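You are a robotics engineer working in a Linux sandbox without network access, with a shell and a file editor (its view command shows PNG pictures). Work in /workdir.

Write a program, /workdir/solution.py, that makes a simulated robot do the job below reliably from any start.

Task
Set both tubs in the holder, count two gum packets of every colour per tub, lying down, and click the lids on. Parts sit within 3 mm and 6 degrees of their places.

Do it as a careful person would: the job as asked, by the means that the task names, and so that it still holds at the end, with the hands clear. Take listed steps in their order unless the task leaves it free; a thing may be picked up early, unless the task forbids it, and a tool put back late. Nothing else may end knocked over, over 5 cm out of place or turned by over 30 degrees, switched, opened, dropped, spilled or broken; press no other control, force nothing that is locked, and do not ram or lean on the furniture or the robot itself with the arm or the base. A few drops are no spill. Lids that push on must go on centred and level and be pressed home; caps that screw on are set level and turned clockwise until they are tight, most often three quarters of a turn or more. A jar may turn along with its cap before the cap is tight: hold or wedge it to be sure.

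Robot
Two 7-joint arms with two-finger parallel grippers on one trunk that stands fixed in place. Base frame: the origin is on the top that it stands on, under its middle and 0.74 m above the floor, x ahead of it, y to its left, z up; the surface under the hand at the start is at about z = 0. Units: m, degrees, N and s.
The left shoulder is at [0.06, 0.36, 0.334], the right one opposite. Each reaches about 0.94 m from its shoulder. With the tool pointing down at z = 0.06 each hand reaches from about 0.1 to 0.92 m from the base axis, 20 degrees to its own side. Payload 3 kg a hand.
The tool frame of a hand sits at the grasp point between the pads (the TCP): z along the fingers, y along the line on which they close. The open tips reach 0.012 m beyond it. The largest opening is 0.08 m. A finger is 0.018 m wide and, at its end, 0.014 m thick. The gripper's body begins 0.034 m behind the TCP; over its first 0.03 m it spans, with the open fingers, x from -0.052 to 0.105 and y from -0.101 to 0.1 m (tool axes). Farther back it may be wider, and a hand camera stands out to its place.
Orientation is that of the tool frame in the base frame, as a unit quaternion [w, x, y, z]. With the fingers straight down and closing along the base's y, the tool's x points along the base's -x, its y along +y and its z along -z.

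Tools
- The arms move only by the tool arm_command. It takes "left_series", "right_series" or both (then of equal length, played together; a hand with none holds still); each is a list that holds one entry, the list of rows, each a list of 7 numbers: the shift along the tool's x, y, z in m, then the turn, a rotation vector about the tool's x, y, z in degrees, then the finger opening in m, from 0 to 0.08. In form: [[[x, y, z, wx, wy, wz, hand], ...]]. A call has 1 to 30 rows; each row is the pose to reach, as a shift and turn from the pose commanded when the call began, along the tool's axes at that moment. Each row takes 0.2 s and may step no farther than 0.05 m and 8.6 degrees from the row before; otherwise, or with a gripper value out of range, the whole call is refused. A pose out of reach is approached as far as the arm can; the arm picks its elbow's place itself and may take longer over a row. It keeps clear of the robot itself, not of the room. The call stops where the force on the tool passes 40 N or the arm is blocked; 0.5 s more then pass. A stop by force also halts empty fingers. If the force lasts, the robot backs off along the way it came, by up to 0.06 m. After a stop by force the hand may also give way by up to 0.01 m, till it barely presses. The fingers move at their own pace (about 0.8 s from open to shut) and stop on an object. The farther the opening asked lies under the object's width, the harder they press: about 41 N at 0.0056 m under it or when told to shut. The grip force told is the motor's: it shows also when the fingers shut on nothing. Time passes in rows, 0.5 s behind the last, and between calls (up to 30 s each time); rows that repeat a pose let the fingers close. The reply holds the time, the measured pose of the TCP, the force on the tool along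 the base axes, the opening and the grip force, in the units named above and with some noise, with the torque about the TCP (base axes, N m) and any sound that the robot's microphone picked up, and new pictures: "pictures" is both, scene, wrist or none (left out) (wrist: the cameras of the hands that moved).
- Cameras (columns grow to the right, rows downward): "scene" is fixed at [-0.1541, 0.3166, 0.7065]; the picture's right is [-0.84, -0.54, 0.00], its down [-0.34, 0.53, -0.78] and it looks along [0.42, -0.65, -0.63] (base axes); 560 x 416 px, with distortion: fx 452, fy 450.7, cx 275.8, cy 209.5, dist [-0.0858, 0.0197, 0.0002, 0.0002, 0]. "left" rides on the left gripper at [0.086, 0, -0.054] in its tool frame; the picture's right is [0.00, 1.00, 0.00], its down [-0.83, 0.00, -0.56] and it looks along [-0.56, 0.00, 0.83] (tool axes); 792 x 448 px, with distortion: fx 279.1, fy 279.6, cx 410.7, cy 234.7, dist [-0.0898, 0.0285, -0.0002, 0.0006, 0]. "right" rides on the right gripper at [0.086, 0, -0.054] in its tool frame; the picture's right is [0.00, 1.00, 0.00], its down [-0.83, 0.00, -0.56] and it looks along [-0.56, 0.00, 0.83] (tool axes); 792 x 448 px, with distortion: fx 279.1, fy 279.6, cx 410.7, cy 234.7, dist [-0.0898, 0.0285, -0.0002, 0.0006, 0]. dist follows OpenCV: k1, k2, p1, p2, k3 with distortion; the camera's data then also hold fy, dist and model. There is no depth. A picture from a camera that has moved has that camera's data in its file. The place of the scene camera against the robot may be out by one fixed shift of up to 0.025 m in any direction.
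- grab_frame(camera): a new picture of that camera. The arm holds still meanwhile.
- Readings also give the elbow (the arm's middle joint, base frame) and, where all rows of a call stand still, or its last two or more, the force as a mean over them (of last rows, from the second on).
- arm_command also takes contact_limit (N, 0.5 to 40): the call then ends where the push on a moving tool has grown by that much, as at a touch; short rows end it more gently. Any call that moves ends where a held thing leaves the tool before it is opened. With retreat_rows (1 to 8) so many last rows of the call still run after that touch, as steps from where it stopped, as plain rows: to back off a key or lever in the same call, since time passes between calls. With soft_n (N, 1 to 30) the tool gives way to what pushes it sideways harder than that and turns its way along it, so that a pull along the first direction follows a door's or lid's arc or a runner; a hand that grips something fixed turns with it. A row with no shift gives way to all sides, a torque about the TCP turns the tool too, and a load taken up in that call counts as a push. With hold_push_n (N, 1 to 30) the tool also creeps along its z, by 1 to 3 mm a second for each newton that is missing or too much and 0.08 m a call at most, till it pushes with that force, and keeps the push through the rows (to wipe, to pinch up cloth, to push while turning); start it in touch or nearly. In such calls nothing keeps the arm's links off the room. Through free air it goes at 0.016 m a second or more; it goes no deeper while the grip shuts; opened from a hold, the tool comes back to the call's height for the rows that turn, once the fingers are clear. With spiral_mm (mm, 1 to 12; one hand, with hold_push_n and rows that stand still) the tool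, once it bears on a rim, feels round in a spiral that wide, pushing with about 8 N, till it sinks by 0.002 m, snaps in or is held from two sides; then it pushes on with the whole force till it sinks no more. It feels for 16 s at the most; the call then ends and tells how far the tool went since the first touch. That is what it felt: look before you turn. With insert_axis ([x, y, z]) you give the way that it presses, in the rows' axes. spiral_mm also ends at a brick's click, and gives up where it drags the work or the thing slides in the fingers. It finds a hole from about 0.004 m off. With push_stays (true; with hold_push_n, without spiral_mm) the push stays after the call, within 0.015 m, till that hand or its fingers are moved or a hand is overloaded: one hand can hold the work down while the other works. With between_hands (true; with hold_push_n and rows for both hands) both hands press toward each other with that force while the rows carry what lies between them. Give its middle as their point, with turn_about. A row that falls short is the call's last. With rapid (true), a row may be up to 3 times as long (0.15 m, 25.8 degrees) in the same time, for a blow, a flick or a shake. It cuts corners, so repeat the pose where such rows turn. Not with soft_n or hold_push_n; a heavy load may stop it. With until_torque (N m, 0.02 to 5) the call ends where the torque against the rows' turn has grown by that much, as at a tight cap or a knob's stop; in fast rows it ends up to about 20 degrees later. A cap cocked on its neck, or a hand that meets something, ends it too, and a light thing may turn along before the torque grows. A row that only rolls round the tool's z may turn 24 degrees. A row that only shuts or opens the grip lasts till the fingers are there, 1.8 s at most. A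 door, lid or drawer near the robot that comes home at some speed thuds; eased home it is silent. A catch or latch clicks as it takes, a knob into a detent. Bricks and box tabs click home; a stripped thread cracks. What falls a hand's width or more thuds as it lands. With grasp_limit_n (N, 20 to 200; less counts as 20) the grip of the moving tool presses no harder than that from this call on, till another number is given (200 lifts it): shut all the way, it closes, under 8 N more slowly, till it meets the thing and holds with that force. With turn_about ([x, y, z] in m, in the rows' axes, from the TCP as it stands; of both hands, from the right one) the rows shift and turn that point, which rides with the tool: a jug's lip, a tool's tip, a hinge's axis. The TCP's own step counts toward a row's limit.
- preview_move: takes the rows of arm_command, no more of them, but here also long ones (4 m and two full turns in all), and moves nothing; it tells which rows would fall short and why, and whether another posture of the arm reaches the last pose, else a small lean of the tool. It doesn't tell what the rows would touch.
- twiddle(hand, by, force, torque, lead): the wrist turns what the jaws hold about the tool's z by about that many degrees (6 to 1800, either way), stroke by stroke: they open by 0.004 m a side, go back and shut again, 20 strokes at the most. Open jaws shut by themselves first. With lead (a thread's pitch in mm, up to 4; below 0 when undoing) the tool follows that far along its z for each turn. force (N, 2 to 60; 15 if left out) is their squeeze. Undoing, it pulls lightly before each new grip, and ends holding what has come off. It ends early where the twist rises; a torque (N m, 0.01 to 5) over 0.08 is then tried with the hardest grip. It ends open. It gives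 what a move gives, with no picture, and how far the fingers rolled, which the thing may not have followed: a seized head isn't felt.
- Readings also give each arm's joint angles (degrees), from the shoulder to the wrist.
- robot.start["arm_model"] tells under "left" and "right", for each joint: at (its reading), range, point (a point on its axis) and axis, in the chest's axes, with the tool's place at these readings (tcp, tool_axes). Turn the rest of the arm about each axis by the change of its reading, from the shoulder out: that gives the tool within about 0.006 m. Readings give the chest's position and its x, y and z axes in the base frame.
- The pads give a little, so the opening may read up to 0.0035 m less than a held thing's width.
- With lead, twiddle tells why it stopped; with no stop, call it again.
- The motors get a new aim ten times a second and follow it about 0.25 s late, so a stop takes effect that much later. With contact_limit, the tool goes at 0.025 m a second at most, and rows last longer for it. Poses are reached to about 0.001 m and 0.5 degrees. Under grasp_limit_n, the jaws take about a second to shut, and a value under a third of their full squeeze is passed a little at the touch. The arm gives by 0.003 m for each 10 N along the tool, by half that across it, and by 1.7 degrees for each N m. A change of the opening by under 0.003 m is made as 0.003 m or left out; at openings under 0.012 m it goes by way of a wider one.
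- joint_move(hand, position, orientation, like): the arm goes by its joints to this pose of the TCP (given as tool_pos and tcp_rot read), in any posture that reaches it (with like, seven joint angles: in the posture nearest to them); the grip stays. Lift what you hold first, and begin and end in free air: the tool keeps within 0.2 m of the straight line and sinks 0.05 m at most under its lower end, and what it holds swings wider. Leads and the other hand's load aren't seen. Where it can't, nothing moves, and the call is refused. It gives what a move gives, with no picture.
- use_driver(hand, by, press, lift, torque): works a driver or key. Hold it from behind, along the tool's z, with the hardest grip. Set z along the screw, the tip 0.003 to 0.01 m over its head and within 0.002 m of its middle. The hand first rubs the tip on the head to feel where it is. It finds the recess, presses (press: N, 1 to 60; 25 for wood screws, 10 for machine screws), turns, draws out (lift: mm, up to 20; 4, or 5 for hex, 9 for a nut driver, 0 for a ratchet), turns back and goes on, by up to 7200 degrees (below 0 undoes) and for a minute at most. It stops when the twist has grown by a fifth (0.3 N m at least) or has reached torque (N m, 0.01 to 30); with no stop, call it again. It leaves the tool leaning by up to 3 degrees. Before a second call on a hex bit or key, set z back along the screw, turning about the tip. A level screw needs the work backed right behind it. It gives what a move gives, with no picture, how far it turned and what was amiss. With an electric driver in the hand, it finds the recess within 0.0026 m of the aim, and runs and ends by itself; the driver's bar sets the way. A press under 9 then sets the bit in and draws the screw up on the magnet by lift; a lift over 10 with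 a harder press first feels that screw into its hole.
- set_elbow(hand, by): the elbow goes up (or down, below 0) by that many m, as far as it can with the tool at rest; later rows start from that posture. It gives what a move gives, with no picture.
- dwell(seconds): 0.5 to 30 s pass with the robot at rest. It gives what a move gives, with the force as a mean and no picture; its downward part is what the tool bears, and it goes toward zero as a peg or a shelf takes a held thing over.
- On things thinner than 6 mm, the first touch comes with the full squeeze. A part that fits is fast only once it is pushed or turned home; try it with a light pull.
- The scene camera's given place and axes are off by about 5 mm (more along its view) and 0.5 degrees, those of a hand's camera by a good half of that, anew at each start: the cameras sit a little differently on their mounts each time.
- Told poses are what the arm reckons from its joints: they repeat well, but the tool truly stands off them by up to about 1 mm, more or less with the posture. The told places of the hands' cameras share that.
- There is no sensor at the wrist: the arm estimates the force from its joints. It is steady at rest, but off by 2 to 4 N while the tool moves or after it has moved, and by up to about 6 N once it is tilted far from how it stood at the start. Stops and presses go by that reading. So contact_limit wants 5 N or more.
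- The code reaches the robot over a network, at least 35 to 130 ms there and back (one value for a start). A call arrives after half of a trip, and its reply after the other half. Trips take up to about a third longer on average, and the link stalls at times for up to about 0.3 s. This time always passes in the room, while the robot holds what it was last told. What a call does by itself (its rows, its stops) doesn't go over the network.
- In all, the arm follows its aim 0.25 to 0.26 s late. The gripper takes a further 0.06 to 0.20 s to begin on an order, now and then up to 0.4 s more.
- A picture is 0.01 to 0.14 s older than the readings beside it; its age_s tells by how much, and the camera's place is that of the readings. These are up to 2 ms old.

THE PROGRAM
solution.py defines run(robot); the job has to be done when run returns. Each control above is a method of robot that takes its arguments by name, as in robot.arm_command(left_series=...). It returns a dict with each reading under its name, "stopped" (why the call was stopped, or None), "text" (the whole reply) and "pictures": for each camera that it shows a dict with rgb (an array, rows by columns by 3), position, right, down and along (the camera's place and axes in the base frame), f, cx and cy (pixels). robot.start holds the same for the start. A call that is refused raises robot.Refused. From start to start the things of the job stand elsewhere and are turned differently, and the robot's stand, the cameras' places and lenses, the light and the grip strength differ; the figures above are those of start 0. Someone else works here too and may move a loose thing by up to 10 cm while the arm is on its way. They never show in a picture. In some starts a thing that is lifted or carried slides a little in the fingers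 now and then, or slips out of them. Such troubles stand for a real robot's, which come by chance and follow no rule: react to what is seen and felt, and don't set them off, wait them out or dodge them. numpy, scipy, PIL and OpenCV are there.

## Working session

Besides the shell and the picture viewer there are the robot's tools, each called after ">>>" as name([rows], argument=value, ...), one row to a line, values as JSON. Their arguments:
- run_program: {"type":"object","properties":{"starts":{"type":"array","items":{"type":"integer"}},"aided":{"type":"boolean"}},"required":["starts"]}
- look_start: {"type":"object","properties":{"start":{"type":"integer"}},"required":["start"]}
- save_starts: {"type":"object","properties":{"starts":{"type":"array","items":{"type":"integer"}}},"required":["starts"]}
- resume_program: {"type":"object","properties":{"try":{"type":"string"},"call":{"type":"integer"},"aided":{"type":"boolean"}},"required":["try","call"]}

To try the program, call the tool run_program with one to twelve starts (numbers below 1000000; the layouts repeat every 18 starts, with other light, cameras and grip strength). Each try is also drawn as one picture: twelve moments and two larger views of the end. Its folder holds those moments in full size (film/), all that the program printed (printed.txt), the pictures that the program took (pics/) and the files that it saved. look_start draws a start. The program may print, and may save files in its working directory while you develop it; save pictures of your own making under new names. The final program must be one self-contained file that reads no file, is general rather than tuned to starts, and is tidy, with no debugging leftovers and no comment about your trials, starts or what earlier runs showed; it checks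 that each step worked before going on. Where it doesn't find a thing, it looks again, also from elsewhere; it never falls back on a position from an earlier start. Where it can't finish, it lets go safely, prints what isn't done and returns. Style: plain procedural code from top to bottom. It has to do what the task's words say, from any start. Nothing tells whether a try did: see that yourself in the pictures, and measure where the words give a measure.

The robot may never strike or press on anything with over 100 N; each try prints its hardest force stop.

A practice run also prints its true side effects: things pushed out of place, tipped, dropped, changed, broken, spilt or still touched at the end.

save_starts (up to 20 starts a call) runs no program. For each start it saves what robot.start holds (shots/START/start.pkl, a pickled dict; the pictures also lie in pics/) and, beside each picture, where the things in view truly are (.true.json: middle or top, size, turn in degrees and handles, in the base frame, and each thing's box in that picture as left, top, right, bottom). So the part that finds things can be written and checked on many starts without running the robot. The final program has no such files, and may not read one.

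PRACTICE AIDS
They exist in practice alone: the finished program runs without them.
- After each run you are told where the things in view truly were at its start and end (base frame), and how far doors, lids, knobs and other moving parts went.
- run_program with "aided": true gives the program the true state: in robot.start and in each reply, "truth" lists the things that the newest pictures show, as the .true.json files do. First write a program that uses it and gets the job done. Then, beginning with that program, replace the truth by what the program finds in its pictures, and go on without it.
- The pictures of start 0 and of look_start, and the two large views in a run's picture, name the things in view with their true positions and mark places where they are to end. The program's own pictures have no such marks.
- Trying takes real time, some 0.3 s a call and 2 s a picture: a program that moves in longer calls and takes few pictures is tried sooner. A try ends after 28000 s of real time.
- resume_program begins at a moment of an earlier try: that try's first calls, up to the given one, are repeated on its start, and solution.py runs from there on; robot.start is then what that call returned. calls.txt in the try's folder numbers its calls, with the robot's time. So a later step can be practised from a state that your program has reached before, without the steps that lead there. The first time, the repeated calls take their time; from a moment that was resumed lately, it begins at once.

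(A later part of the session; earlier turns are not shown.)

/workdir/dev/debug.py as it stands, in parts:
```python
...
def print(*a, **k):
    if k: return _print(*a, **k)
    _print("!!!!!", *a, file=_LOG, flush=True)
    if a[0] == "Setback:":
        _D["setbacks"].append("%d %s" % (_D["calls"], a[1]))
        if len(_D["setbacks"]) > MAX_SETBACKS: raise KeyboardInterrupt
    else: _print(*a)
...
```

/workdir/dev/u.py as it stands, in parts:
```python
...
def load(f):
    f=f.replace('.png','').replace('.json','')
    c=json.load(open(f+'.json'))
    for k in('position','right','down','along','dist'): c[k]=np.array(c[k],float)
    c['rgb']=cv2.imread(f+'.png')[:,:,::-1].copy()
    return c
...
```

>>> run_program(starts=[312,313,314,315,316,317,318,319,320,321,322,323])

```text
start 312: the program ran to its end; ended at 1036 s after 564 calls; force stops 0; side effects: none; picture: runs/030_start312/film.png
truly, at the start (base frame, m): clear gum tub middle [0.441, -0.207, 0.033], turned -133.0 degrees; thick gum packet middle [0.162, -0.574, 0.019], turned 37.0 degrees; thick gum packet middle [0.189, -0.611, 0.019], turned 37.0 degrees; thick gum packet middle [0.143, -0.211, 0.019], turned -25.0 degrees; thick gum packet middle [0.252, -0.161, 0.019], turned -25.0 degrees; thick gum packet middle [0.233, -0.202, 0.019], turned -25.0 degrees; thick gum packet middle [0.213, -0.244, 0.019], turned -25.0 degrees; thick gum packet middle [0.201, -0.086, 0.019], turned -25.0 degrees; thick gum packet middle [0.182, -0.127, 0.019], turned -25.0 degrees; clear gum tub middle [0.417, -0.377, 0.033], turned -3.0 degrees; thick gum packet middle [0.244, -0.685, 0.019], turned 37.0 degrees; thick gum packet middle [0.307, -0.638, 0.019], turned 37.0 degrees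; thick gum packet middle [0.224, -0.528, 0.019], turned 37.0 degrees; thick gum packet middle [0.252, -0.565, 0.019], turned 37.0 degrees; thick gum packet middle [0.217, -0.648, 0.019], turned 37.0 degrees; thick gum packet middle [0.279, -0.602, 0.019], turned 37.0 degrees
truly, at the end (base frame, m): clear gum tub middle [0.321, -0.278, 0.041], turned 90.0 degrees; thick gum packet middle [0.32, -0.255, 0.023], turned -180.0 degrees; thick gum packet middle [0.319, -0.272, 0.023], turned 0.0 degrees; thick gum packet middle [0.32, -0.366, 0.023], turned 0.0 degrees; thick gum packet middle [0.32, -0.397, 0.023], turned 1.0 degrees; thick gum packet middle [0.321, -0.388, 0.023], turned 0.0 degrees; thick gum packet middle [0.32, -0.405, 0.023], turned -179.0 degrees; thick gum packet middle [0.32, -0.304, 0.016], turned 0.0 degrees; clear gum tub middle [0.321, -0.381, 0.041], turned -90.0 degrees; thick gum packet middle [0.323, -0.358, 0.023], turned 0.0 degrees; thick gum packet middle [0.323, -0.35, 0.023], turned 0.0 degrees; thick gum packet middle [0.322, -0.376, 0.023], turned 1.0 degrees; thick gum packet middle [0.318, -0.275, 0.044], turned -180.0 degrees; thick gum packet middle [0.32, -0.281, 0.023], turned 0.0 degrees; thick gum packet middle [0.322, -0.289, 0.023], turned 0.0 degrees; thick gum packet middle [0.32, -0.413, 0.023], turned 1.0 degrees
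Both tubs are filled and closed.

start 313: the program ran to its end; ended at 919 s after 511 calls; force stops 0; side effects: none; picture: runs/030_start313/film.png
truly, at the start (base frame, m): clear gum tub middle [0.408, -0.415, 0.033], turned 99.0 degrees; thick gum packet middle [0.231, -0.575, 0.019], turned -26.0 degrees; thick gum packet middle [0.211, -0.616, 0.019], turned -26.0 degrees; thick gum packet middle [0.263, -0.259, 0.019], turned 24.0 degrees; thick gum packet middle [0.298, -0.143, 0.019], turned 24.0 degrees; thick gum packet middle [0.316, -0.185, 0.019], turned 24.0 degrees; thick gum packet middle [0.335, -0.227, 0.019], turned 24.0 degrees; thick gum packet middle [0.208, -0.132, 0.019], turned 24.0 degrees; thick gum packet middle [0.226, -0.174, 0.019], turned 24.0 degrees; clear gum tub middle [0.45, -0.664, 0.033], turned -17.0 degrees; thick gum packet middle [0.171, -0.699, 0.019], turned -26.0 degrees; thick gum packet middle [0.241, -0.733, 0.019], turned -26.0 degrees; thick gum packet middle [0.302, -0.609, 0.019], turned -26.0 degrees; thick gum packet middle [0.281, -0.65, 0.019], turned -26.0 degrees; thick gum packet middle [0.191, -0.657, 0.019], turned -26.0 degrees; thick gum packet middle [0.261, -0.692, 0.019], turned -26.0 degrees
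truly, at the end (base frame, m): clear gum tub middle [0.321, -0.379, 0.041], turned 90.0 degrees; thick gum packet middle [0.324, -0.459, 0.023], turned 0.0 degrees; thick gum packet middle [0.323, -0.45, 0.023], turned 0.0 degrees; thick gum packet middle [0.321, -0.371, 0.023], turned 0.0 degrees; thick gum packet middle [0.321, -0.363, 0.023], turned 0.0 degrees; thick gum packet middle [0.32, -0.393, 0.023], turned 0.0 degrees; thick gum packet middle [0.321, -0.384, 0.023], turned 0.0 degrees; thick gum packet middle [0.322, -0.513, 0.023], turned 0.0 degrees; thick gum packet middle [0.321, -0.401, 0.023], turned -180.0 degrees; clear gum tub middle [0.321, -0.482, 0.041], turned -90.0 degrees; thick gum packet middle [0.321, -0.355, 0.023], turned 0.0 degrees; thick gum packet middle [0.322, -0.476, 0.023], turned -1.0 degrees; thick gum packet middle [0.321, -0.467, 0.023], turned 0.0 degrees; thick gum packet middle [0.323, -0.487, 0.023], turned 0.0 degrees; thick gum packet middle [0.321, -0.496, 0.023], turned 1.0 degrees; thick gum packet middle [0.321, -0.504, 0.023], turned 0.0 degrees
Setback: a tub is not where it was
Both tubs are filled and closed.

start 314: the program ran to its end; ended at 923 s after 509 calls; force stops 0; side effects: none; picture: runs/030_start314/film.png
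truly, at the start (base frame, m): clear gum tub middle [0.45, -0.51, 0.033], turned -120.0 degrees; thick gum packet middle [0.132, -0.622, 0.019], turned 36.0 degrees; thick gum packet middle [0.159, -0.659, 0.019], turned 36.0 degrees; thick gum packet middle [0.194, -0.269, 0.019], turned 21.0 degrees; thick gum packet middle [0.233, -0.155, 0.019], turned 21.0 degrees; thick gum packet middle [0.25, -0.198, 0.019], turned 21.0 degrees; thick gum packet middle [0.266, -0.241, 0.019], turned 21.0 degrees; thick gum packet middle [0.144, -0.14, 0.019], turned 21.0 degrees; thick gum packet middle [0.16, -0.183, 0.019], turned 21.0 degrees; clear gum tub middle [0.41, -0.668, 0.033], turned -77.0 degrees; thick gum packet middle [0.213, -0.733, 0.019], turned 36.0 degrees; thick gum packet middle [0.276, -0.687, 0.019], turned 36.0 degrees; thick gum packet middle [0.195, -0.576, 0.019], turned 36.0 degrees; thick gum packet middle [0.222, -0.613, 0.019], turned 36.0 degrees; thick gum packet middle [0.186, -0.696, 0.019], turned 36.0 degrees; thick gum packet middle [0.249, -0.65, 0.019], turned 36.0 degrees
truly, at the end (base frame, m): clear gum tub middle [0.319, -0.378, 0.041], turned 90.0 degrees; thick gum packet middle [0.319, -0.372, 0.023], turned 0.0 degrees; thick gum packet middle [0.32, -0.363, 0.023], turned 0.0 degrees; thick gum packet middle [0.319, -0.394, 0.023], turned 0.0 degrees; thick gum packet middle [0.318, -0.385, 0.023], turned 180.0 degrees; thick gum packet middle [0.322, -0.513, 0.023], turned 0.0 degrees; thick gum packet middle [0.321, -0.505, 0.023], turned 0.0 degrees; clear gum tub middle [0.321, -0.482, 0.041], turned -90.0 degrees; thick gum packet middle [0.319, -0.346, 0.023], turned 0.0 degrees; thick gum packet middle [0.322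, -0.354, 0.023], turned 0.0 degrees; thick gum packet middle [0.321, -0.488, 0.023], turned 0.0 degrees; thick gum packet middle [0.324, -0.497, 0.023], turned 0.0 degrees; thick gum packet middle [0.32, -0.402, 0.023], turned 0.0 degrees; red tub lid middle [0.319, -0.378, 0.076], turned -90.0 degrees; red tub lid middle [0.321, -0.482, 0.076], turned 90.0 degrees; wooden gum rack middle [0.203, -0.653, 0.007], turned -53.0 degrees
Both tubs are filled and closed.

start 315: the program ran to its end; ended at 931 s after 503 calls; force stops 0; side effects: none; picture: runs/030_start315/film.png
truly, at the start (base frame, m): clear gum tub middle [0.466, -0.131, 0.033], turned 139.0 degrees; thick gum packet middle [0.291, -0.319, 0.019], turned 0.0 degrees; thick gum packet middle [0.291, -0.365, 0.019], turned 0.0 degrees; thick gum packet middle [0.224, 0.108, 0.019], turned -9.0 degrees; thick gum packet middle [0.315, 0.187, 0.019], turned -9.0 degrees; thick gum packet middle [0.308, 0.142, 0.019], turned -9.0 degrees; thick gum packet middle [0.301, 0.096, 0.019], turned -9.0 degrees; thick gum packet middle [0.244, 0.244, 0.019], turned -9.0 degrees; thick gum packet middle [0.238, 0.199, 0.019], turned -9.0 degrees; clear gum tub middle [0.188, -0.539, 0.033], turned 164.0 degrees; thick gum packet middle [0.291, -0.457, 0.019], turned 0.0 degrees; thick gum packet middle [0.369, -0.457, 0.019], turned 0.0 degrees; thick gum packet middle [0.369, -0.319, 0.019], turned 0.0 degrees; thick gum packet middle [0.369, -0.365, 0.019], turned 0.0 degrees; thick gum packet middle [0.291, -0.411, 0.019], turned 0.0 degrees; thick gum packet middle [0.369, -0.411, 0.019], turned 0.0 degrees
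truly, at the end (base frame, m): clear gum tub middle [0.321, -0.079, 0.041], turned 90.0 degrees; thick gum packet middle [0.32, -0.15, 0.023], turned -180.0 degrees; thick gum packet middle [0.321, -0.167, 0.023], turned -180.0 degrees; thick gum packet middle [0.322, -0.204, 0.023], turned -179.0 degrees; clear gum tub middle [0.321, -0.182, 0.041], turned -90.0 degrees; thick gum packet middle [0.321, -0.158, 0.023], turned 0.0 degrees; thick gum packet middle [0.322, -0.175, 0.023], turned -179.0 degrees; thick gum packet middle [0.32, -0.186, 0.023], turned 180.0 degrees; thick gum packet middle [0.321, -0.196, 0.023], turned 1.0 degrees; thick gum packet middle [0.32, -0.212, 0.023], turned 1.0 degrees; red tub lid middle [0.321, -0.079, 0.076], turned -90.0 degrees; red tub lid middle [0.321, -0.182, 0.076], turned -90.0 degrees
Both tubs are filled and closed.

start 316: the program ran to its end; ended at 899 s after 510 calls; force stops 1, the hardest at 40 N; side effects: none; picture: runs/030_start316/film.png
truly, at the start (base frame, m): clear gum tub middle [0.482, 0.265, 0.033], turned 39.0 degrees; thick gum packet middle [0.208, -0.293, 0.019], turned -7.0 degrees; thick gum packet middle [0.202, -0.338, 0.019], turned -7.0 degrees; thick gum packet middle [0.28, 0.017, 0.019], turned 25.0 degrees; thick gum packet middle [0.312, 0.133, 0.019], turned 25.0 degrees; thick gum packet middle [0.332, 0.091, 0.019], turned 25.0 degrees; thick gum packet middle [0.351, 0.049, 0.019], turned 25.0 degrees; thick gum packet middle [0.242, 0.1, 0.019], turned 25.0 degrees; clear gum tub middle [0.432, -0.248, 0.033], turned 5.0 degrees; thick gum packet middle [0.192, -0.43, 0.019], turned -7.0 degrees; thick gum packet middle [0.269, -0.439, 0.019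], turned -7.0 degrees; thick gum packet middle [0.285, -0.302, 0.019], turned -7.0 degrees; thick gum packet middle [0.28, -0.347, 0.019], turned -7.0 degrees; thick gum packet middle [0.197, -0.384, 0.019], turned -7.0 degrees; thick gum packet middle [0.275, -0.393, 0.019], turned -7.0 degrees; thick gum packet middle [0.261, 0.058, 0.019], turned 25.0 degrees
truly, at the end (base frame, m): clear gum tub middle [0.321, -0.181, 0.041], turned -90.0 degrees; thick gum packet middle [0.32, -0.047, 0.023], turned 0.0 degrees; thick gum packet middle [0.321, -0.073, 0.023], turned -180.0 degrees; thick gum packet middle [0.321, -0.196, 0.023], turned -179.0 degrees; thick gum packet middle [0.32, -0.188, 0.023], turned -179.0 degrees; thick gum packet middle [0.321, -0.102, 0.023], turned 0.0 degrees; thick gum packet middle [0.32, -0.212, 0.023], turned -180.0 degrees; clear gum tub middle [0.321, -0.078, 0.041], turned 90.0 degrees; thick gum packet middle [0.319, -0.055, 0.023], turned 0.0 degrees; thick gum packet middle [0.322, -0.063, 0.023], turned 180.0 degrees; thick gum packet middle [0.32, -0.085, 0.023], turned 0.0 degrees; thick gum packet middle [0.32, -0.094, 0.023], turned 0.0 degrees; thick gum packet middle [0.321, -0.204, 0.023], turned -179.0 degrees; thick gum packet middle [0.32, -0.11, 0.023], turned -180.0 degrees; red tub lid middle [0.321, -0.078, 0.076], turned 90.0 degrees; red tub lid middle [0.321, -0.181, 0.076], turned 90.0 degrees
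Setback: the left hand was held up
Setback: a lid is not where it was
Both tubs are filled and closed.

start 317: the program ran to its end; ended at 987 s after 531 calls; force stops 0; side effects: none; picture: runs/030_start317/film.png
truly, at the start (base frame, m): clear gum tub middle [0.403, 0.188, 0.033], turned 33.0 degrees; thick gum packet middle [0.268, -0.248, 0.019], turned -7.0 degrees; thick gum packet middle [0.263, -0.293, 0.019], turned -7.0 degrees; thick gum packet middle [0.17, 0.142, 0.019], turned -8.0 degrees; thick gum packet middle [0.261, 0.222, 0.019], turned -8.0 degrees; thick gum packet middle [0.254, 0.176, 0.019], turned -8.0 degrees; thick gum packet middle [0.248, 0.131, 0.019], turned -8.0 degrees; thick gum packet middle [0.191, 0.279, 0.019], turned -8.0 degrees; thick gum packet middle [0.184, 0.233, 0.019], turned -8.0 degrees; clear gum tub middle [0.194, -0.029, 0.033], turned 40.0 degrees; thick gum packet middle [0.252, -0.385, 0.019], turned -7.0 degrees; thick gum packet middle [0.329, -0.394, 0.019], turned -7.0 degrees; thick gum packet middle [0.346, -0.257, 0.019], turned -7.0 degrees; thick gum packet middle [0.34, -0.303, 0.019], turned -7.0 degrees; thick gum packet middle [0.257, -0.339, 0.019], turned -7.0 degrees; thick gum packet middle [0.335, -0.348, 0.019], turned -7.0 degrees
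truly, at the end (base frame, m): clear gum tub middle [0.321, -0.081, 0.041], turned -90.0 degrees; thick gum packet middle [0.32, 0.028, 0.023], turned -180.0 degrees; clear gum tub middle [0.321, 0.021, 0.041], turned -90.0 degrees; thick gum packet middle [0.321, 0.044, 0.023], turned 0.0 degrees; thick gum packet middle [0.319, 0.052, 0.023], turned 0.0 degrees; thick gum packet middle [0.32, 0.036, 0.023], turned 0.0 degrees; red tub lid middle [0.321, 0.021, 0.076], turned 90.0 degrees; red tub lid middle [0.321, -0.081, 0.076], turned -90.0 degrees; lollipop middle [0.29, 0.672, 0.053], turned -16.0 degrees; black tree stand middle [0.325, 0.81, 0.077], turned -90.0 degrees; lollipop middle [0.291, 0.618, 0.053], turned 21.0 degrees
Setback: a purple is not where it was
Both tubs are filled and closed.

start 318: the program ran to its end; ended at 885 s after 501 calls; force stops 0; side effects: none; picture: runs/030_start318/film.png
truly, at the start (base frame, m): clear gum tub middle [0.45, -0.022, 0.033], turned -76.0 degrees; thick gum packet middle [0.19, -0.291, 0.019], turned -1.0 degrees; thick gum packet middle [0.189, -0.337, 0.019], turned -1.0 degrees; thick gum packet middle [0.235, 0.061, 0.019], turned 27.0 degrees; thick gum packet middle [0.262, 0.178, 0.019], turned 27.0 degrees; thick gum packet middle [0.283, 0.137, 0.019], turned 27.0 degrees; thick gum packet middle [0.304, 0.097, 0.019], turned 27.0 degrees; thick gum packet middle [0.171, 0.183, 0.019], turned 27.0 degrees; thick gum packet middle [0.192, 0.142, 0.019], turned 27.0 degrees; clear gum tub middle [0.469, -0.159, 0.033], turned 72.0 degrees; thick gum packet middle [0.187, -0.429, 0.019], turned -1.0 degrees; thick gum packet middle [0.265, -0.43, 0.019], turned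 -1.0 degrees; thick gum packet middle [0.268, -0.292, 0.019], turned -1.0 degrees; thick gum packet middle [0.267, -0.338, 0.019], turned -1.0 degrees; thick gum packet middle [0.188, -0.383, 0.019], turned -1.0 degrees; thick gum packet middle [0.266, -0.384, 0.019], turned -1.0 degrees
truly, at the end (base frame, m): clear gum tub middle [0.32, -0.028, 0.041], turned -90.0 degrees; thick gum packet middle [0.321, 0.003, 0.023], turned 0.0 degrees; thick gum packet middle [0.319, -0.022, 0.023], turned 180.0 degrees; thick gum packet middle [0.32, -0.146, 0.023], turned 0.0 degrees; thick gum packet middle [0.319, -0.044, 0.023], turned 0.0 degrees; thick gum packet middle [0.319, -0.052, 0.023], turned 180.0 degrees; thick gum packet middle [0.321, -0.155, 0.023], turned 180.0 degrees; clear gum tub middle [0.32, -0.132, 0.041], turned 90.0 degrees; thick gum packet middle [0.321, -0.005, 0.023], turned 0.0 degrees; thick gum packet middle [0.32, -0.013, 0.023], turned 180.0 degrees; thick gum packet middle [0.321, -0.032, 0.023], turned 0.0 degrees; thick gum packet middle [0.32, -0.137, 0.023], turned -180.0 degrees; thick gum packet middle [0.321, -0.163, 0.023], turned 0.0 degrees; red tub lid middle [0.32, -0.028, 0.076], turned 90.0 degrees; red tub lid middle [0.32, -0.132, 0.076], turned -90.0 degrees; wooden lollipop rack middle [0.29, 1.005, 0.016], turned -90.0 degrees
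Both tubs are filled and closed.

start 319: the program ran to its end; ended at 1037 s after 562 calls; force stops 0; side effects: none; picture: runs/030_start319/film.png
truly, at the start (base frame, m): clear gum tub middle [0.397, -0.191, 0.033], turned 92.0 degrees; thick gum packet middle [0.205, -0.413, 0.019], turned -20.0 degrees; thick gum packet middle [0.189, -0.456, 0.019], turned -20.0 degrees; thick gum packet middle [0.275, -0.022, 0.019], turned 37.0 degrees; thick gum packet middle [0.281, 0.099, 0.019], turned 37.0 degrees; thick gum packet middle [0.309, 0.062, 0.019], turned 37.0 degrees; thick gum packet middle [0.337, 0.026, 0.019], turned 37.0 degrees; thick gum packet middle [0.192, 0.088, 0.019], turned 37.0 degrees; thick gum packet middle [0.22, 0.051, 0.019], turned 37.0 degrees; clear gum tub middle [0.155, -0.193, 0.033], turned -91.0 degrees; thick gum packet middle [0.158, -0.543, 0.019], turned -20.0 degrees; thick gum packet middle [0.232, -0.569, 0.019], turned -20.0 degrees; thick gum packet middle [0.278, -0.439, 0.019], turned -20.0 degrees; thick gum packet middle [0.263, -0.483, 0.019], turned -20.0 degrees; thick gum packet middle [0.174, -0.499, 0.019], turned -20.0 degrees; thick gum packet middle [0.247, -0.526, 0.019], turned -20.0 degrees
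truly, at the end (base frame, m): clear gum tub middle [0.321, -0.178, 0.041], turned -90.0 degrees; thick gum packet middle [0.322, -0.258, 0.023], turned 1.0 degrees; thick gum packet middle [0.321, -0.155, 0.023], turned 0.0 degrees; thick gum packet middle [0.321, -0.267, 0.023], turned -179.0 degrees; thick gum packet middle [0.32, -0.276, 0.023], turned 0.0 degrees; thick gum packet middle [0.32, -0.288, 0.023], turned 1.0 degrees; thick gum packet middle [0.321, -0.298, 0.023], turned 180.0 degrees; thick gum packet middle [0.322, -0.306, 0.023], turned 0.0 degrees; clear gum tub middle [0.321, -0.282, 0.041], turned -90.0 degrees; thick gum packet middle [0.321, -0.146, 0.023], turned 0.0 degrees; thick gum packet middle [0.32, -0.25, 0.023], turned 0.0 degrees; thick gum packet middle [0.321, -0.163, 0.023], turned 1.0 degrees; thick gum packet middle [0.322, -0.314, 0.023], turned -180.0 degrees; red tub lid middle [0.321, -0.282, 0.076], turned -90.0 degrees; red tub lid middle [0.321, -0.178, 0.076], turned -90.0 degrees
Setback: the right hand was held up
Both tubs are filled and closed.

start 320: the program ran to its end; ended at 1037 s after 566 calls; force stops 0; side effects: none; picture: runs/030_start320/film.png
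truly, at the start (base frame, m): clear gum tub middle [0.42, 0.092, 0.033], turned 30.0 degrees; thick gum packet middle [0.25, -0.317, 0.019], turned 0.0 degrees; thick gum packet middle [0.25, -0.363, 0.019], turned 0.0 degrees; thick gum packet middle [0.241, 0.109, 0.019], turned 0.0 degrees; thick gum packet middle [0.319, 0.201, 0.019], turned 0.0 degrees; thick gum packet middle [0.319, 0.155, 0.019], turned 0.0 degrees; thick gum packet middle [0.319, 0.109, 0.019], turned 0.0 degrees; thick gum packet middle [0.241, 0.247, 0.019], turned 0.0 degrees; thick gum packet middle [0.241, 0.201, 0.019], turned 0.0 degrees; clear gum tub middle [0.37, -0.106, 0.033], turned -156.0 degrees; thick gum packet middle [0.251, -0.455, 0.019], turned 0.0 degrees; thick gum packet middle [0.329, -0.455, 0.019], turned 0.0 degrees; thick gum packet middle [0.328, -0.317, 0.019], turned 0.0 degrees; thick gum packet middle [0.328, -0.363, 0.019], turned 0.0 degrees; thick gum packet middle [0.251, -0.409, 0.019], turned 0.0 degrees; thick gum packet middle [0.329, -0.409, 0.019], turned 0.0 degrees
truly, at the end (base frame, m): clear gum tub middle [0.271, -0.027, 0.041], turned -90.0 degrees; thick gum packet middle [0.273, 0.004, 0.023], turned -1.0 degrees; thick gum packet middle [0.273, -0.005, 0.023], turned 0.0 degrees; thick gum packet middle [0.271, -0.124, 0.023], turned 1.0 degrees; thick gum packet middle [0.269, -0.022, 0.023], turned 180.0 degrees; thick gum packet middle [0.269, -0.043, 0.023], turned 180.0 degrees; thick gum packet middle [0.27, -0.034, 0.023], turned 180.0 degrees; thick gum packet middle [0.271, -0.154, 0.023], turned 0.0 degrees; thick gum packet middle [0.271, -0.051, 0.023], turned 180.0 degrees; clear gum tub middle [0.271, -0.132,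 0.041], turned 90.0 degrees; thick gum packet middle [0.274, -0.108, 0.023], turned 0.0 degrees; thick gum packet middle [0.27, -0.1, 0.023], turned 0.0 degrees; thick gum packet middle [0.269, -0.013, 0.023], turned 180.0 degrees; thick gum packet middle [0.272, -0.116, 0.023], turned -180.0 degrees; thick gum packet middle [0.27, -0.136, 0.023], turned 180.0 degrees; thick gum packet middle [0.27, -0.146, 0.023], turned 0.0 degrees
Setback: the tub does not go into its pocket
Setback: the tub is not in the left hand
Both tubs are filled and closed.

start 321: the program ran to its end; ended at 1344 s after 670 calls; force stops 0; side effects: none; picture: runs/030_start321/film.png
truly, at the start (base frame, m): clear gum tub middle [0.363, -0.13, 0.033], turned 8.0 degrees; thick gum packet middle [0.264, -0.286, 0.019], turned -32.0 degrees; thick gum packet middle [0.24, -0.325, 0.019], turned -32.0 degrees; thick gum packet middle [0.154, 0.117, 0.019], turned 13.0 degrees; thick gum packet middle [0.209, 0.224, 0.019], turned 13.0 degrees; thick gum packet middle [0.22, 0.179, 0.019], turned 13.0 degrees; thick gum packet middle [0.23, 0.134, 0.019], turned 13.0 degrees; thick gum packet middle [0.123, 0.251, 0.019], turned 13.0 degrees; thick gum packet middle [0.133, 0.206, 0.019], turned 13.0 degrees; clear gum tub middle [0.13, -0.123, 0.033], turned 1.0 degrees; thick gum packet middle [0.191, -0.404, 0.019], turned -32.0 degrees; thick gum packet middle [0.258, -0.444, 0.019], turned -32.0 degrees; thick gum packet middle [0.33, -0.327, 0.019], turned -32.0 degrees; thick gum packet middle [0.306, -0.366, 0.019], turned -32.0 degrees; thick gum packet middle [0.215, -0.364, 0.019], turned -32.0 degrees; thick gum packet middle [0.282, -0.405,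 0.019], turned -32.0 degrees
truly, at the end (base frame, m): clear gum tub middle [0.271, -0.028, 0.041], turned 90.0 degrees; thick gum packet middle [0.271, 0.004, 0.023], turned 0.0 degrees; thick gum packet middle [0.272, -0.004, 0.023], turned 0.0 degrees; thick gum packet middle [0.269, -0.021, 0.023], turned -180.0 degrees; thick gum packet middle [0.27, -0.033, 0.023], turned -180.0 degrees; thick gum packet middle [0.27, -0.043, 0.023], turned 0.0 degrees; clear gum tub middle [0.27, -0.132, 0.041], turned -90.0 degrees; thick gum packet middle [0.27, -0.012, 0.023], turned 0.0 degrees; thick gum packet middle [0.27, -0.059, 0.023], turned -180.0 degrees; thick gum packet middle [0.27, -0.051, 0.023], turned 0.0 degrees; red tub lid middle [0.271, -0.028, 0.076], turned -90.0 degrees; red tub lid middle [0.27, -0.132, 0.076], turned 90.0 degrees; black tree stand middle [0.275, 0.76, 0.077], turned -90.0 degrees; lollipop middle [0.239, 0.622, 0.053], turned -16.0 degrees; lollipop middle [0.24, 0.568, 0.053], turned 21.0 degrees
Setback: the tub is not in the right hand
Setback: the right arm has no clear way
Both tubs are filled and closed.

start 322: the program ran to its end; ended at 1033 s after 547 calls; force stops 0; side effects: none; picture: runs/030_start322/film.png
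truly, at the start (base frame, m): clear gum tub middle [0.335, 0.05, 0.033], turned -150.0 degrees; thick gum packet middle [0.202, -0.238, 0.019], turned 8.0 degrees; thick gum packet middle [0.208, -0.284, 0.019], turned 8.0 degrees; thick gum packet middle [0.103, 0.114, 0.019], turned -3.0 degrees; thick gum packet middle [0.185, 0.202, 0.019], turned -3.0 degrees; thick gum packet middle [0.183, 0.156, 0.019], turned -3.0 degrees; thick gum packet middle [0.181, 0.11, 0.019], turned -3.0 degrees; thick gum packet middle [0.11, 0.252, 0.019], turned -3.0 degrees; thick gum packet middle [0.108, 0.206, 0.019], turned -3.0 degrees; clear gum tub middle [0.347, -0.133, 0.033], turned -131.0 degrees; thick gum packet middle [0.22, -0.375, 0.019], turned 8.0 degrees; thick gum packet middle [0.297, -0.365, 0.019], turned 8.0 degrees; thick gum packet middle [0.279, -0.228, 0.019], turned 8.0 degrees; thick gum packet middle [0.285, -0.274, 0.019], turned 8.0 degrees; thick gum packet middle [0.214, -0.329, 0.019], turned 8.0 degrees; thick gum packet middle [0.291, -0.319, 0.019], turned 8.0 degrees
truly, at the end (base frame, m): clear gum tub middle [0.221, -0.131, 0.041], turned -90.0 degrees; thick gum packet middle [0.22, -0.108, 0.023], turned 0.0 degrees; thick gum packet middle [0.219, -0.003, 0.023], turned 0.0 degrees; thick gum packet middle [0.222, -0.125, 0.023], turned 0.0 degrees; thick gum packet middle [0.221, -0.02, 0.023], turned 180.0 degrees; thick gum packet middle [0.22, -0.042, 0.023], turned 180.0 degrees; thick gum packet middle [0.223, -0.135, 0.023], turned 0.0 degrees; thick gum packet middle [0.221, -0.163, 0.023], turned 0.0 degrees; thick gum packet middle [0.221, -0.155, 0.023], turned 0.0 degrees; clear gum tub middle [0.221, -0.027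, 0.041], turned -90.0 degrees; thick gum packet middle [0.221, -0.1, 0.023], turned 1.0 degrees; thick gum packet middle [0.223, 0.005, 0.023], turned -180.0 degrees; thick gum packet middle [0.223, -0.116, 0.023], turned -180.0 degrees; thick gum packet middle [0.223, -0.011, 0.023], turned -180.0 degrees; thick gum packet middle [0.222, -0.147, 0.023], turned 0.0 degrees; thick gum packet middle [0.223, -0.031, 0.023], turned -180.0 degrees
Both tubs are filled and closed.

start 323: the program ran to its end; ended at 860 s after 508 calls; force stops 0; side effects: none; picture: runs/030_start323/film.png
truly, at the start (base frame, m): clear gum tub middle [0.22, 0.062, 0.033], turned -141.0 degrees; thick gum packet middle [0.271, -0.216, 0.019], turned 8.0 degrees; thick gum packet middle [0.277, -0.262, 0.019], turned 8.0 degrees; thick gum packet middle [0.251, 0.214, 0.019], turned -11.0 degrees; thick gum packet middle [0.346, 0.289, 0.019], turned -11.0 degrees; thick gum packet middle [0.337, 0.244, 0.019], turned -11.0 degrees; thick gum packet middle [0.328, 0.199, 0.019], turned -11.0 degrees; thick gum packet middle [0.278, 0.35, 0.019], turned -11.0 degrees; thick gum packet middle [0.269, 0.305, 0.019], turned -11.0 degrees; clear gum tub middle [0.42, 0.092, 0.033], turned -95.0 degrees; thick gum packet middle [0.29, -0.353, 0.019], turned 8.0 degrees; thick gum packet middle [0.367, -0.343, 0.019], turned 8.0 degrees; thick gum packet middle [0.349, -0.206, 0.019], turned 8.0 degrees; thick gum packet middle [0.355, -0.252, 0.019], turned 8.0 degrees; thick gum packet middle [0.283, -0.308, 0.019], turned 8.0 degrees; thick gum packet middle [0.361, -0.297, 0.019], turned 8.0 degrees
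truly, at the end (base frame, m): clear gum tub middle [0.321, -0.082, 0.041], turned -90.0 degrees; thick gum packet middle [0.321, -0.05, 0.023], turned 0.0 degrees; thick gum packet middle [0.322, 0.028, 0.023], turned 0.0 degrees; thick gum packet middle [0.319, -0.066, 0.023], turned 0.0 degrees; thick gum packet middle [0.32, 0.016, 0.023], turned 0.0 degrees; thick gum packet middle [0.32, 0.006, 0.023], turned 0.0 degrees; thick gum packet middle [0.321, -0.105, 0.023], turned -180.0 degrees; clear gum tub middle [0.32, 0.021, 0.041], turned -90.0 degrees; thick gum packet middle [0.321, -0.058, 0.023], turned 0.0 degrees; thick gum packet middle [0.319, -0.074, 0.023], turned 0.0 degrees; thick gum packet middle [0.321, -0.086, 0.023], turned 0.0 degrees; thick gum packet middle [0.319, -0.097, 0.023], turned 0.0 degrees; thick gum packet middle [0.32, -0.01, 0.023], turned 0.0 degrees; thick gum packet middle [0.32, -0.002, 0.023], turned 0.0 degrees; red tub lid middle [0.321, -0.082, 0.076], turned 90.0 degrees; red tub lid middle [0.32, 0.021, 0.076], turned -90.0 degrees
Both tubs are filled and closed.
```

```bash
cd /workdir; ls runs/030_start316 runs/030_start316/film; ls runs/030_start316/pics | wc -l; head -20 runs/030_start316/calls.txt | cut -c1-250; grep -n -i "force\|stop" runs/030_start316/calls.txt | head -20 | cut -c1-300
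```

```text
runs/030_start316:
calls.txt
film
film.png
pics
printed.txt
solution.py

runs/030_start316/film:
00_0s.png
01_38s.png
02_72s.png
03_115s.png
04_168s.png
05_214s.png
06_299s.png
07_373s.png
08_513s.png
09_704s.png
10_782s.png
11_899s.png
214
1 2.8 s arm_command
2 4.4 s arm_command
3 7.4 s joint_move
4 10.2 s joint_move
5 11.6 s joint_move
6 14.3 s joint_move
7 15.5 s joint_move
8 17.2 s arm_command
9 18.9 s joint_move
10 19.9 s arm_command
11 21.7 s joint_move
12 22.7 s arm_command
13 26.6 s joint_move
14 29.1 s joint_move
15 32.7 s joint_move
16 35.7 s joint_move
17 36.7 s arm_command
18 38.4 s joint_move
19 39.4 s arm_command
20 41.3 s joint_move
```

View /workdir/runs/030_start316/film.png

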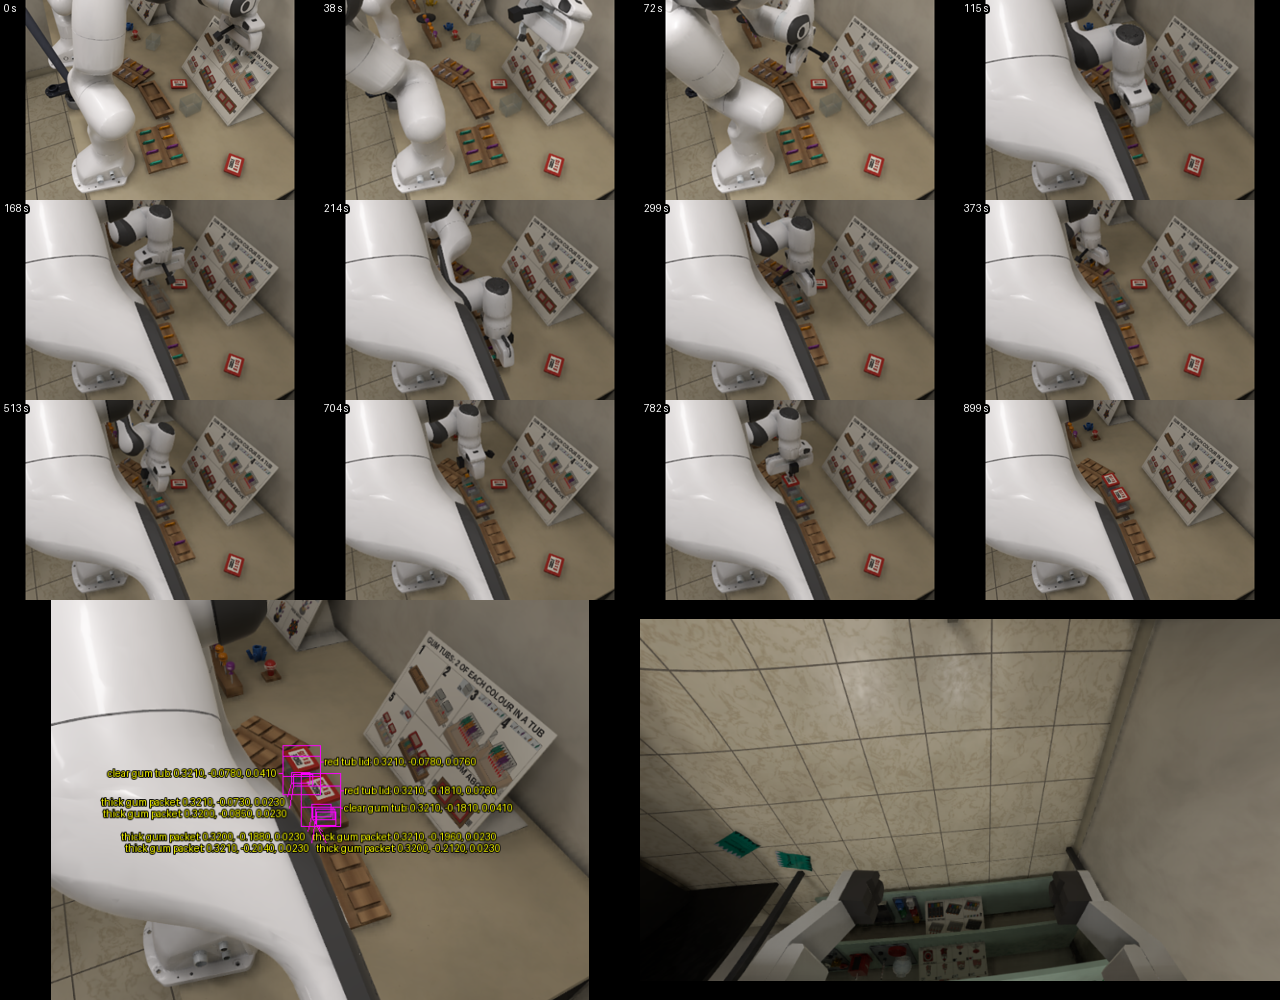

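```bash
cd /workdir; cat runs/030_start316/printed.txt; ls runs/030_start316/pics | grep png | tail -30 | tr '\n' ' '; echo; sed -n 440,510p runs/030_start316/calls.txt | tr '\n' ';'; python3 - <<'EOF'
import json,glob
for f in sorted(glob.glob('runs/030_start316/pics/*.json'))[-24:]:
    d=json.load(open(f)); print(f[-18:], [round(x,3) for x in d['position']], [round(x,2) for x in d['along']])
EOF
```

```text
Setback: the left hand was held up
Setback: a lid is not where it was
Both tubs are filled and closed.
396_right.png 398_right.png 400_right.png 406_right.png 417_right.png 424_left.png 426_left.png 433_left.png 443_left.png 445_left.png 447_left.png 453_left.png 465_left.png 468_left.png 470_left.png 477_left.png 487_left.png 489_left.png 491_left.png 497_left.png 519_right.png 521_right.png 524_right.png 526_right.png 528_right.png 531_right.png 533_right.png 535_right.png 537_right.png 543_right.png 
440 756.2 s arm_command;441 757.5 s arm_command;442 758.5 s arm_command;443 760.8 s arm_command;444 762.5 s arm_command;445 763.6 s arm_command;446 765.2 s arm_command;447 767.4 s joint_move;448 768.4 s arm_command;449 770.0 s arm_command;450 772.9 s arm_command;451 774.1 s arm_command;452 775.3 s arm_command;453 776.5 s arm_command;454 777.7 s arm_command;455 779.3 s arm_command;456 780.3 s arm_command;457 782.1 s arm_command;458 785.0 s arm_command;459 786.2 s arm_command;460 787.4 s arm_command;461 788.6 s arm_command;462 789.8 s arm_command;463 791.0 s arm_command;464 792.1 s arm_command;465 793.3 s arm_command;466 797.1 s joint_move;467 800.7 s joint_move;468 805.4 s joint_move;469 806.8 s arm_command;470 808.0 s arm_command;471 809.0 s arm_command;472 810.6 s arm_command;473 812.1 s joint_move;474 813.1 s arm_command;475 816.0 s joint_move;476 817.0 s arm_command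;477 819.9 s joint_move;478 820.8 s arm_command;479 827.9 s joint_move;480 828.9 s arm_command;481 833.0 s joint_move;482 833.9 s arm_command;483 853.3 s joint_move;484 854.3 s arm_command;485 855.6 s arm_command;486 856.5 s arm_command;487 858.9 s arm_command;488 860.5 s arm_command;489 861.7 s arm_command;490 863.5 s arm_command;491 865.5 s joint_move;492 866.5 s arm_command;493 868.3 s arm_command;494 871.1 s arm_command;495 872.3 s arm_command;496 873.5 s arm_command;497 874.7 s arm_command;498 877.0 s arm_command;499 878.0 s arm_command;500 879.8 s arm_command;501 882.6 s arm_command;502 883.8 s arm_command;503 885.0 s arm_command;504 886.2 s arm_command;505 887.4 s arm_command;506 888.6 s arm_command;507 890.4 s arm_command;508 892.2 s arm_command;509 895.5 s joint_move;510 898.5 s joint_move;pics/426_left.json [0.393, -0.395, 0.123] [-0.56, 0.05, -0.83]
pics/433_left.json [0.408, -0.078, 0.179] [-0.56, -0.0, -0.83]
pics/443_left.json [0.407, -0.076, 0.18] [-0.56, -0.0, -0.83]
pics/445_left.json [0.199, -0.011, 0.193] [0.58, 0.1, -0.81]
pics/447_left.json [0.199, -0.012, 0.123] [0.58, 0.09, -0.81]
pics/453_left.json [0.407, -0.077, 0.18] [-0.56, 0.0, -0.83]
pics/465_left.json [0.407, -0.077, 0.179] [-0.56, -0.0, -0.83]
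pics/468_left.json [0.323, -0.391, 0.182] [-0.67, 0.05, -0.74]
pics/470_left.json [0.322, -0.388, 0.111] [-0.67, 0.05, -0.74]
pics/477_left.json [0.414, -0.077, 0.166] [-0.67, -0.0, -0.74]
pics/487_left.json [0.414, -0.077, 0.167] [-0.67, -0.0, -0.74]
pics/489_left.json [0.383, -0.055, 0.194] [0.52, -0.22, -0.83]
pics/491_left.json [0.384, -0.053, 0.109] [0.52, -0.22, -0.83]
pics/497_left.json [0.322, 0.009, 0.189] [-0.0, -0.56, -0.83]
ics/519_right.json [0.383, -0.599, 0.209] [0.31, 0.26, -0.91]
ics/521_right.json [0.386, -0.6, 0.123] [0.31, 0.27, -0.91]
ics/524_right.json [0.338, -0.551, 0.255] [0.56, 0.0, -0.83]
ics/526_right.json [0.444, -0.657, 0.255] [-0.0, 0.56, -0.83]
ics/528_right.json [0.549, -0.55, 0.255] [-0.56, 0.0, -0.83]
ics/531_right.json [0.443, -0.444, 0.255] [0.0, -0.56, -0.83]
ics/533_right.json [0.369, -0.626, 0.255] [0.4, 0.4, -0.83]
ics/535_right.json [0.356, -0.558, 0.208] [0.31, 0.28, -0.91]
ics/537_right.json [0.356, -0.556, 0.123] [0.3, 0.27, -0.91]
ics/543_right.json [0.32, -0.258, 0.204] [-0.0, 0.41, -0.91]
```

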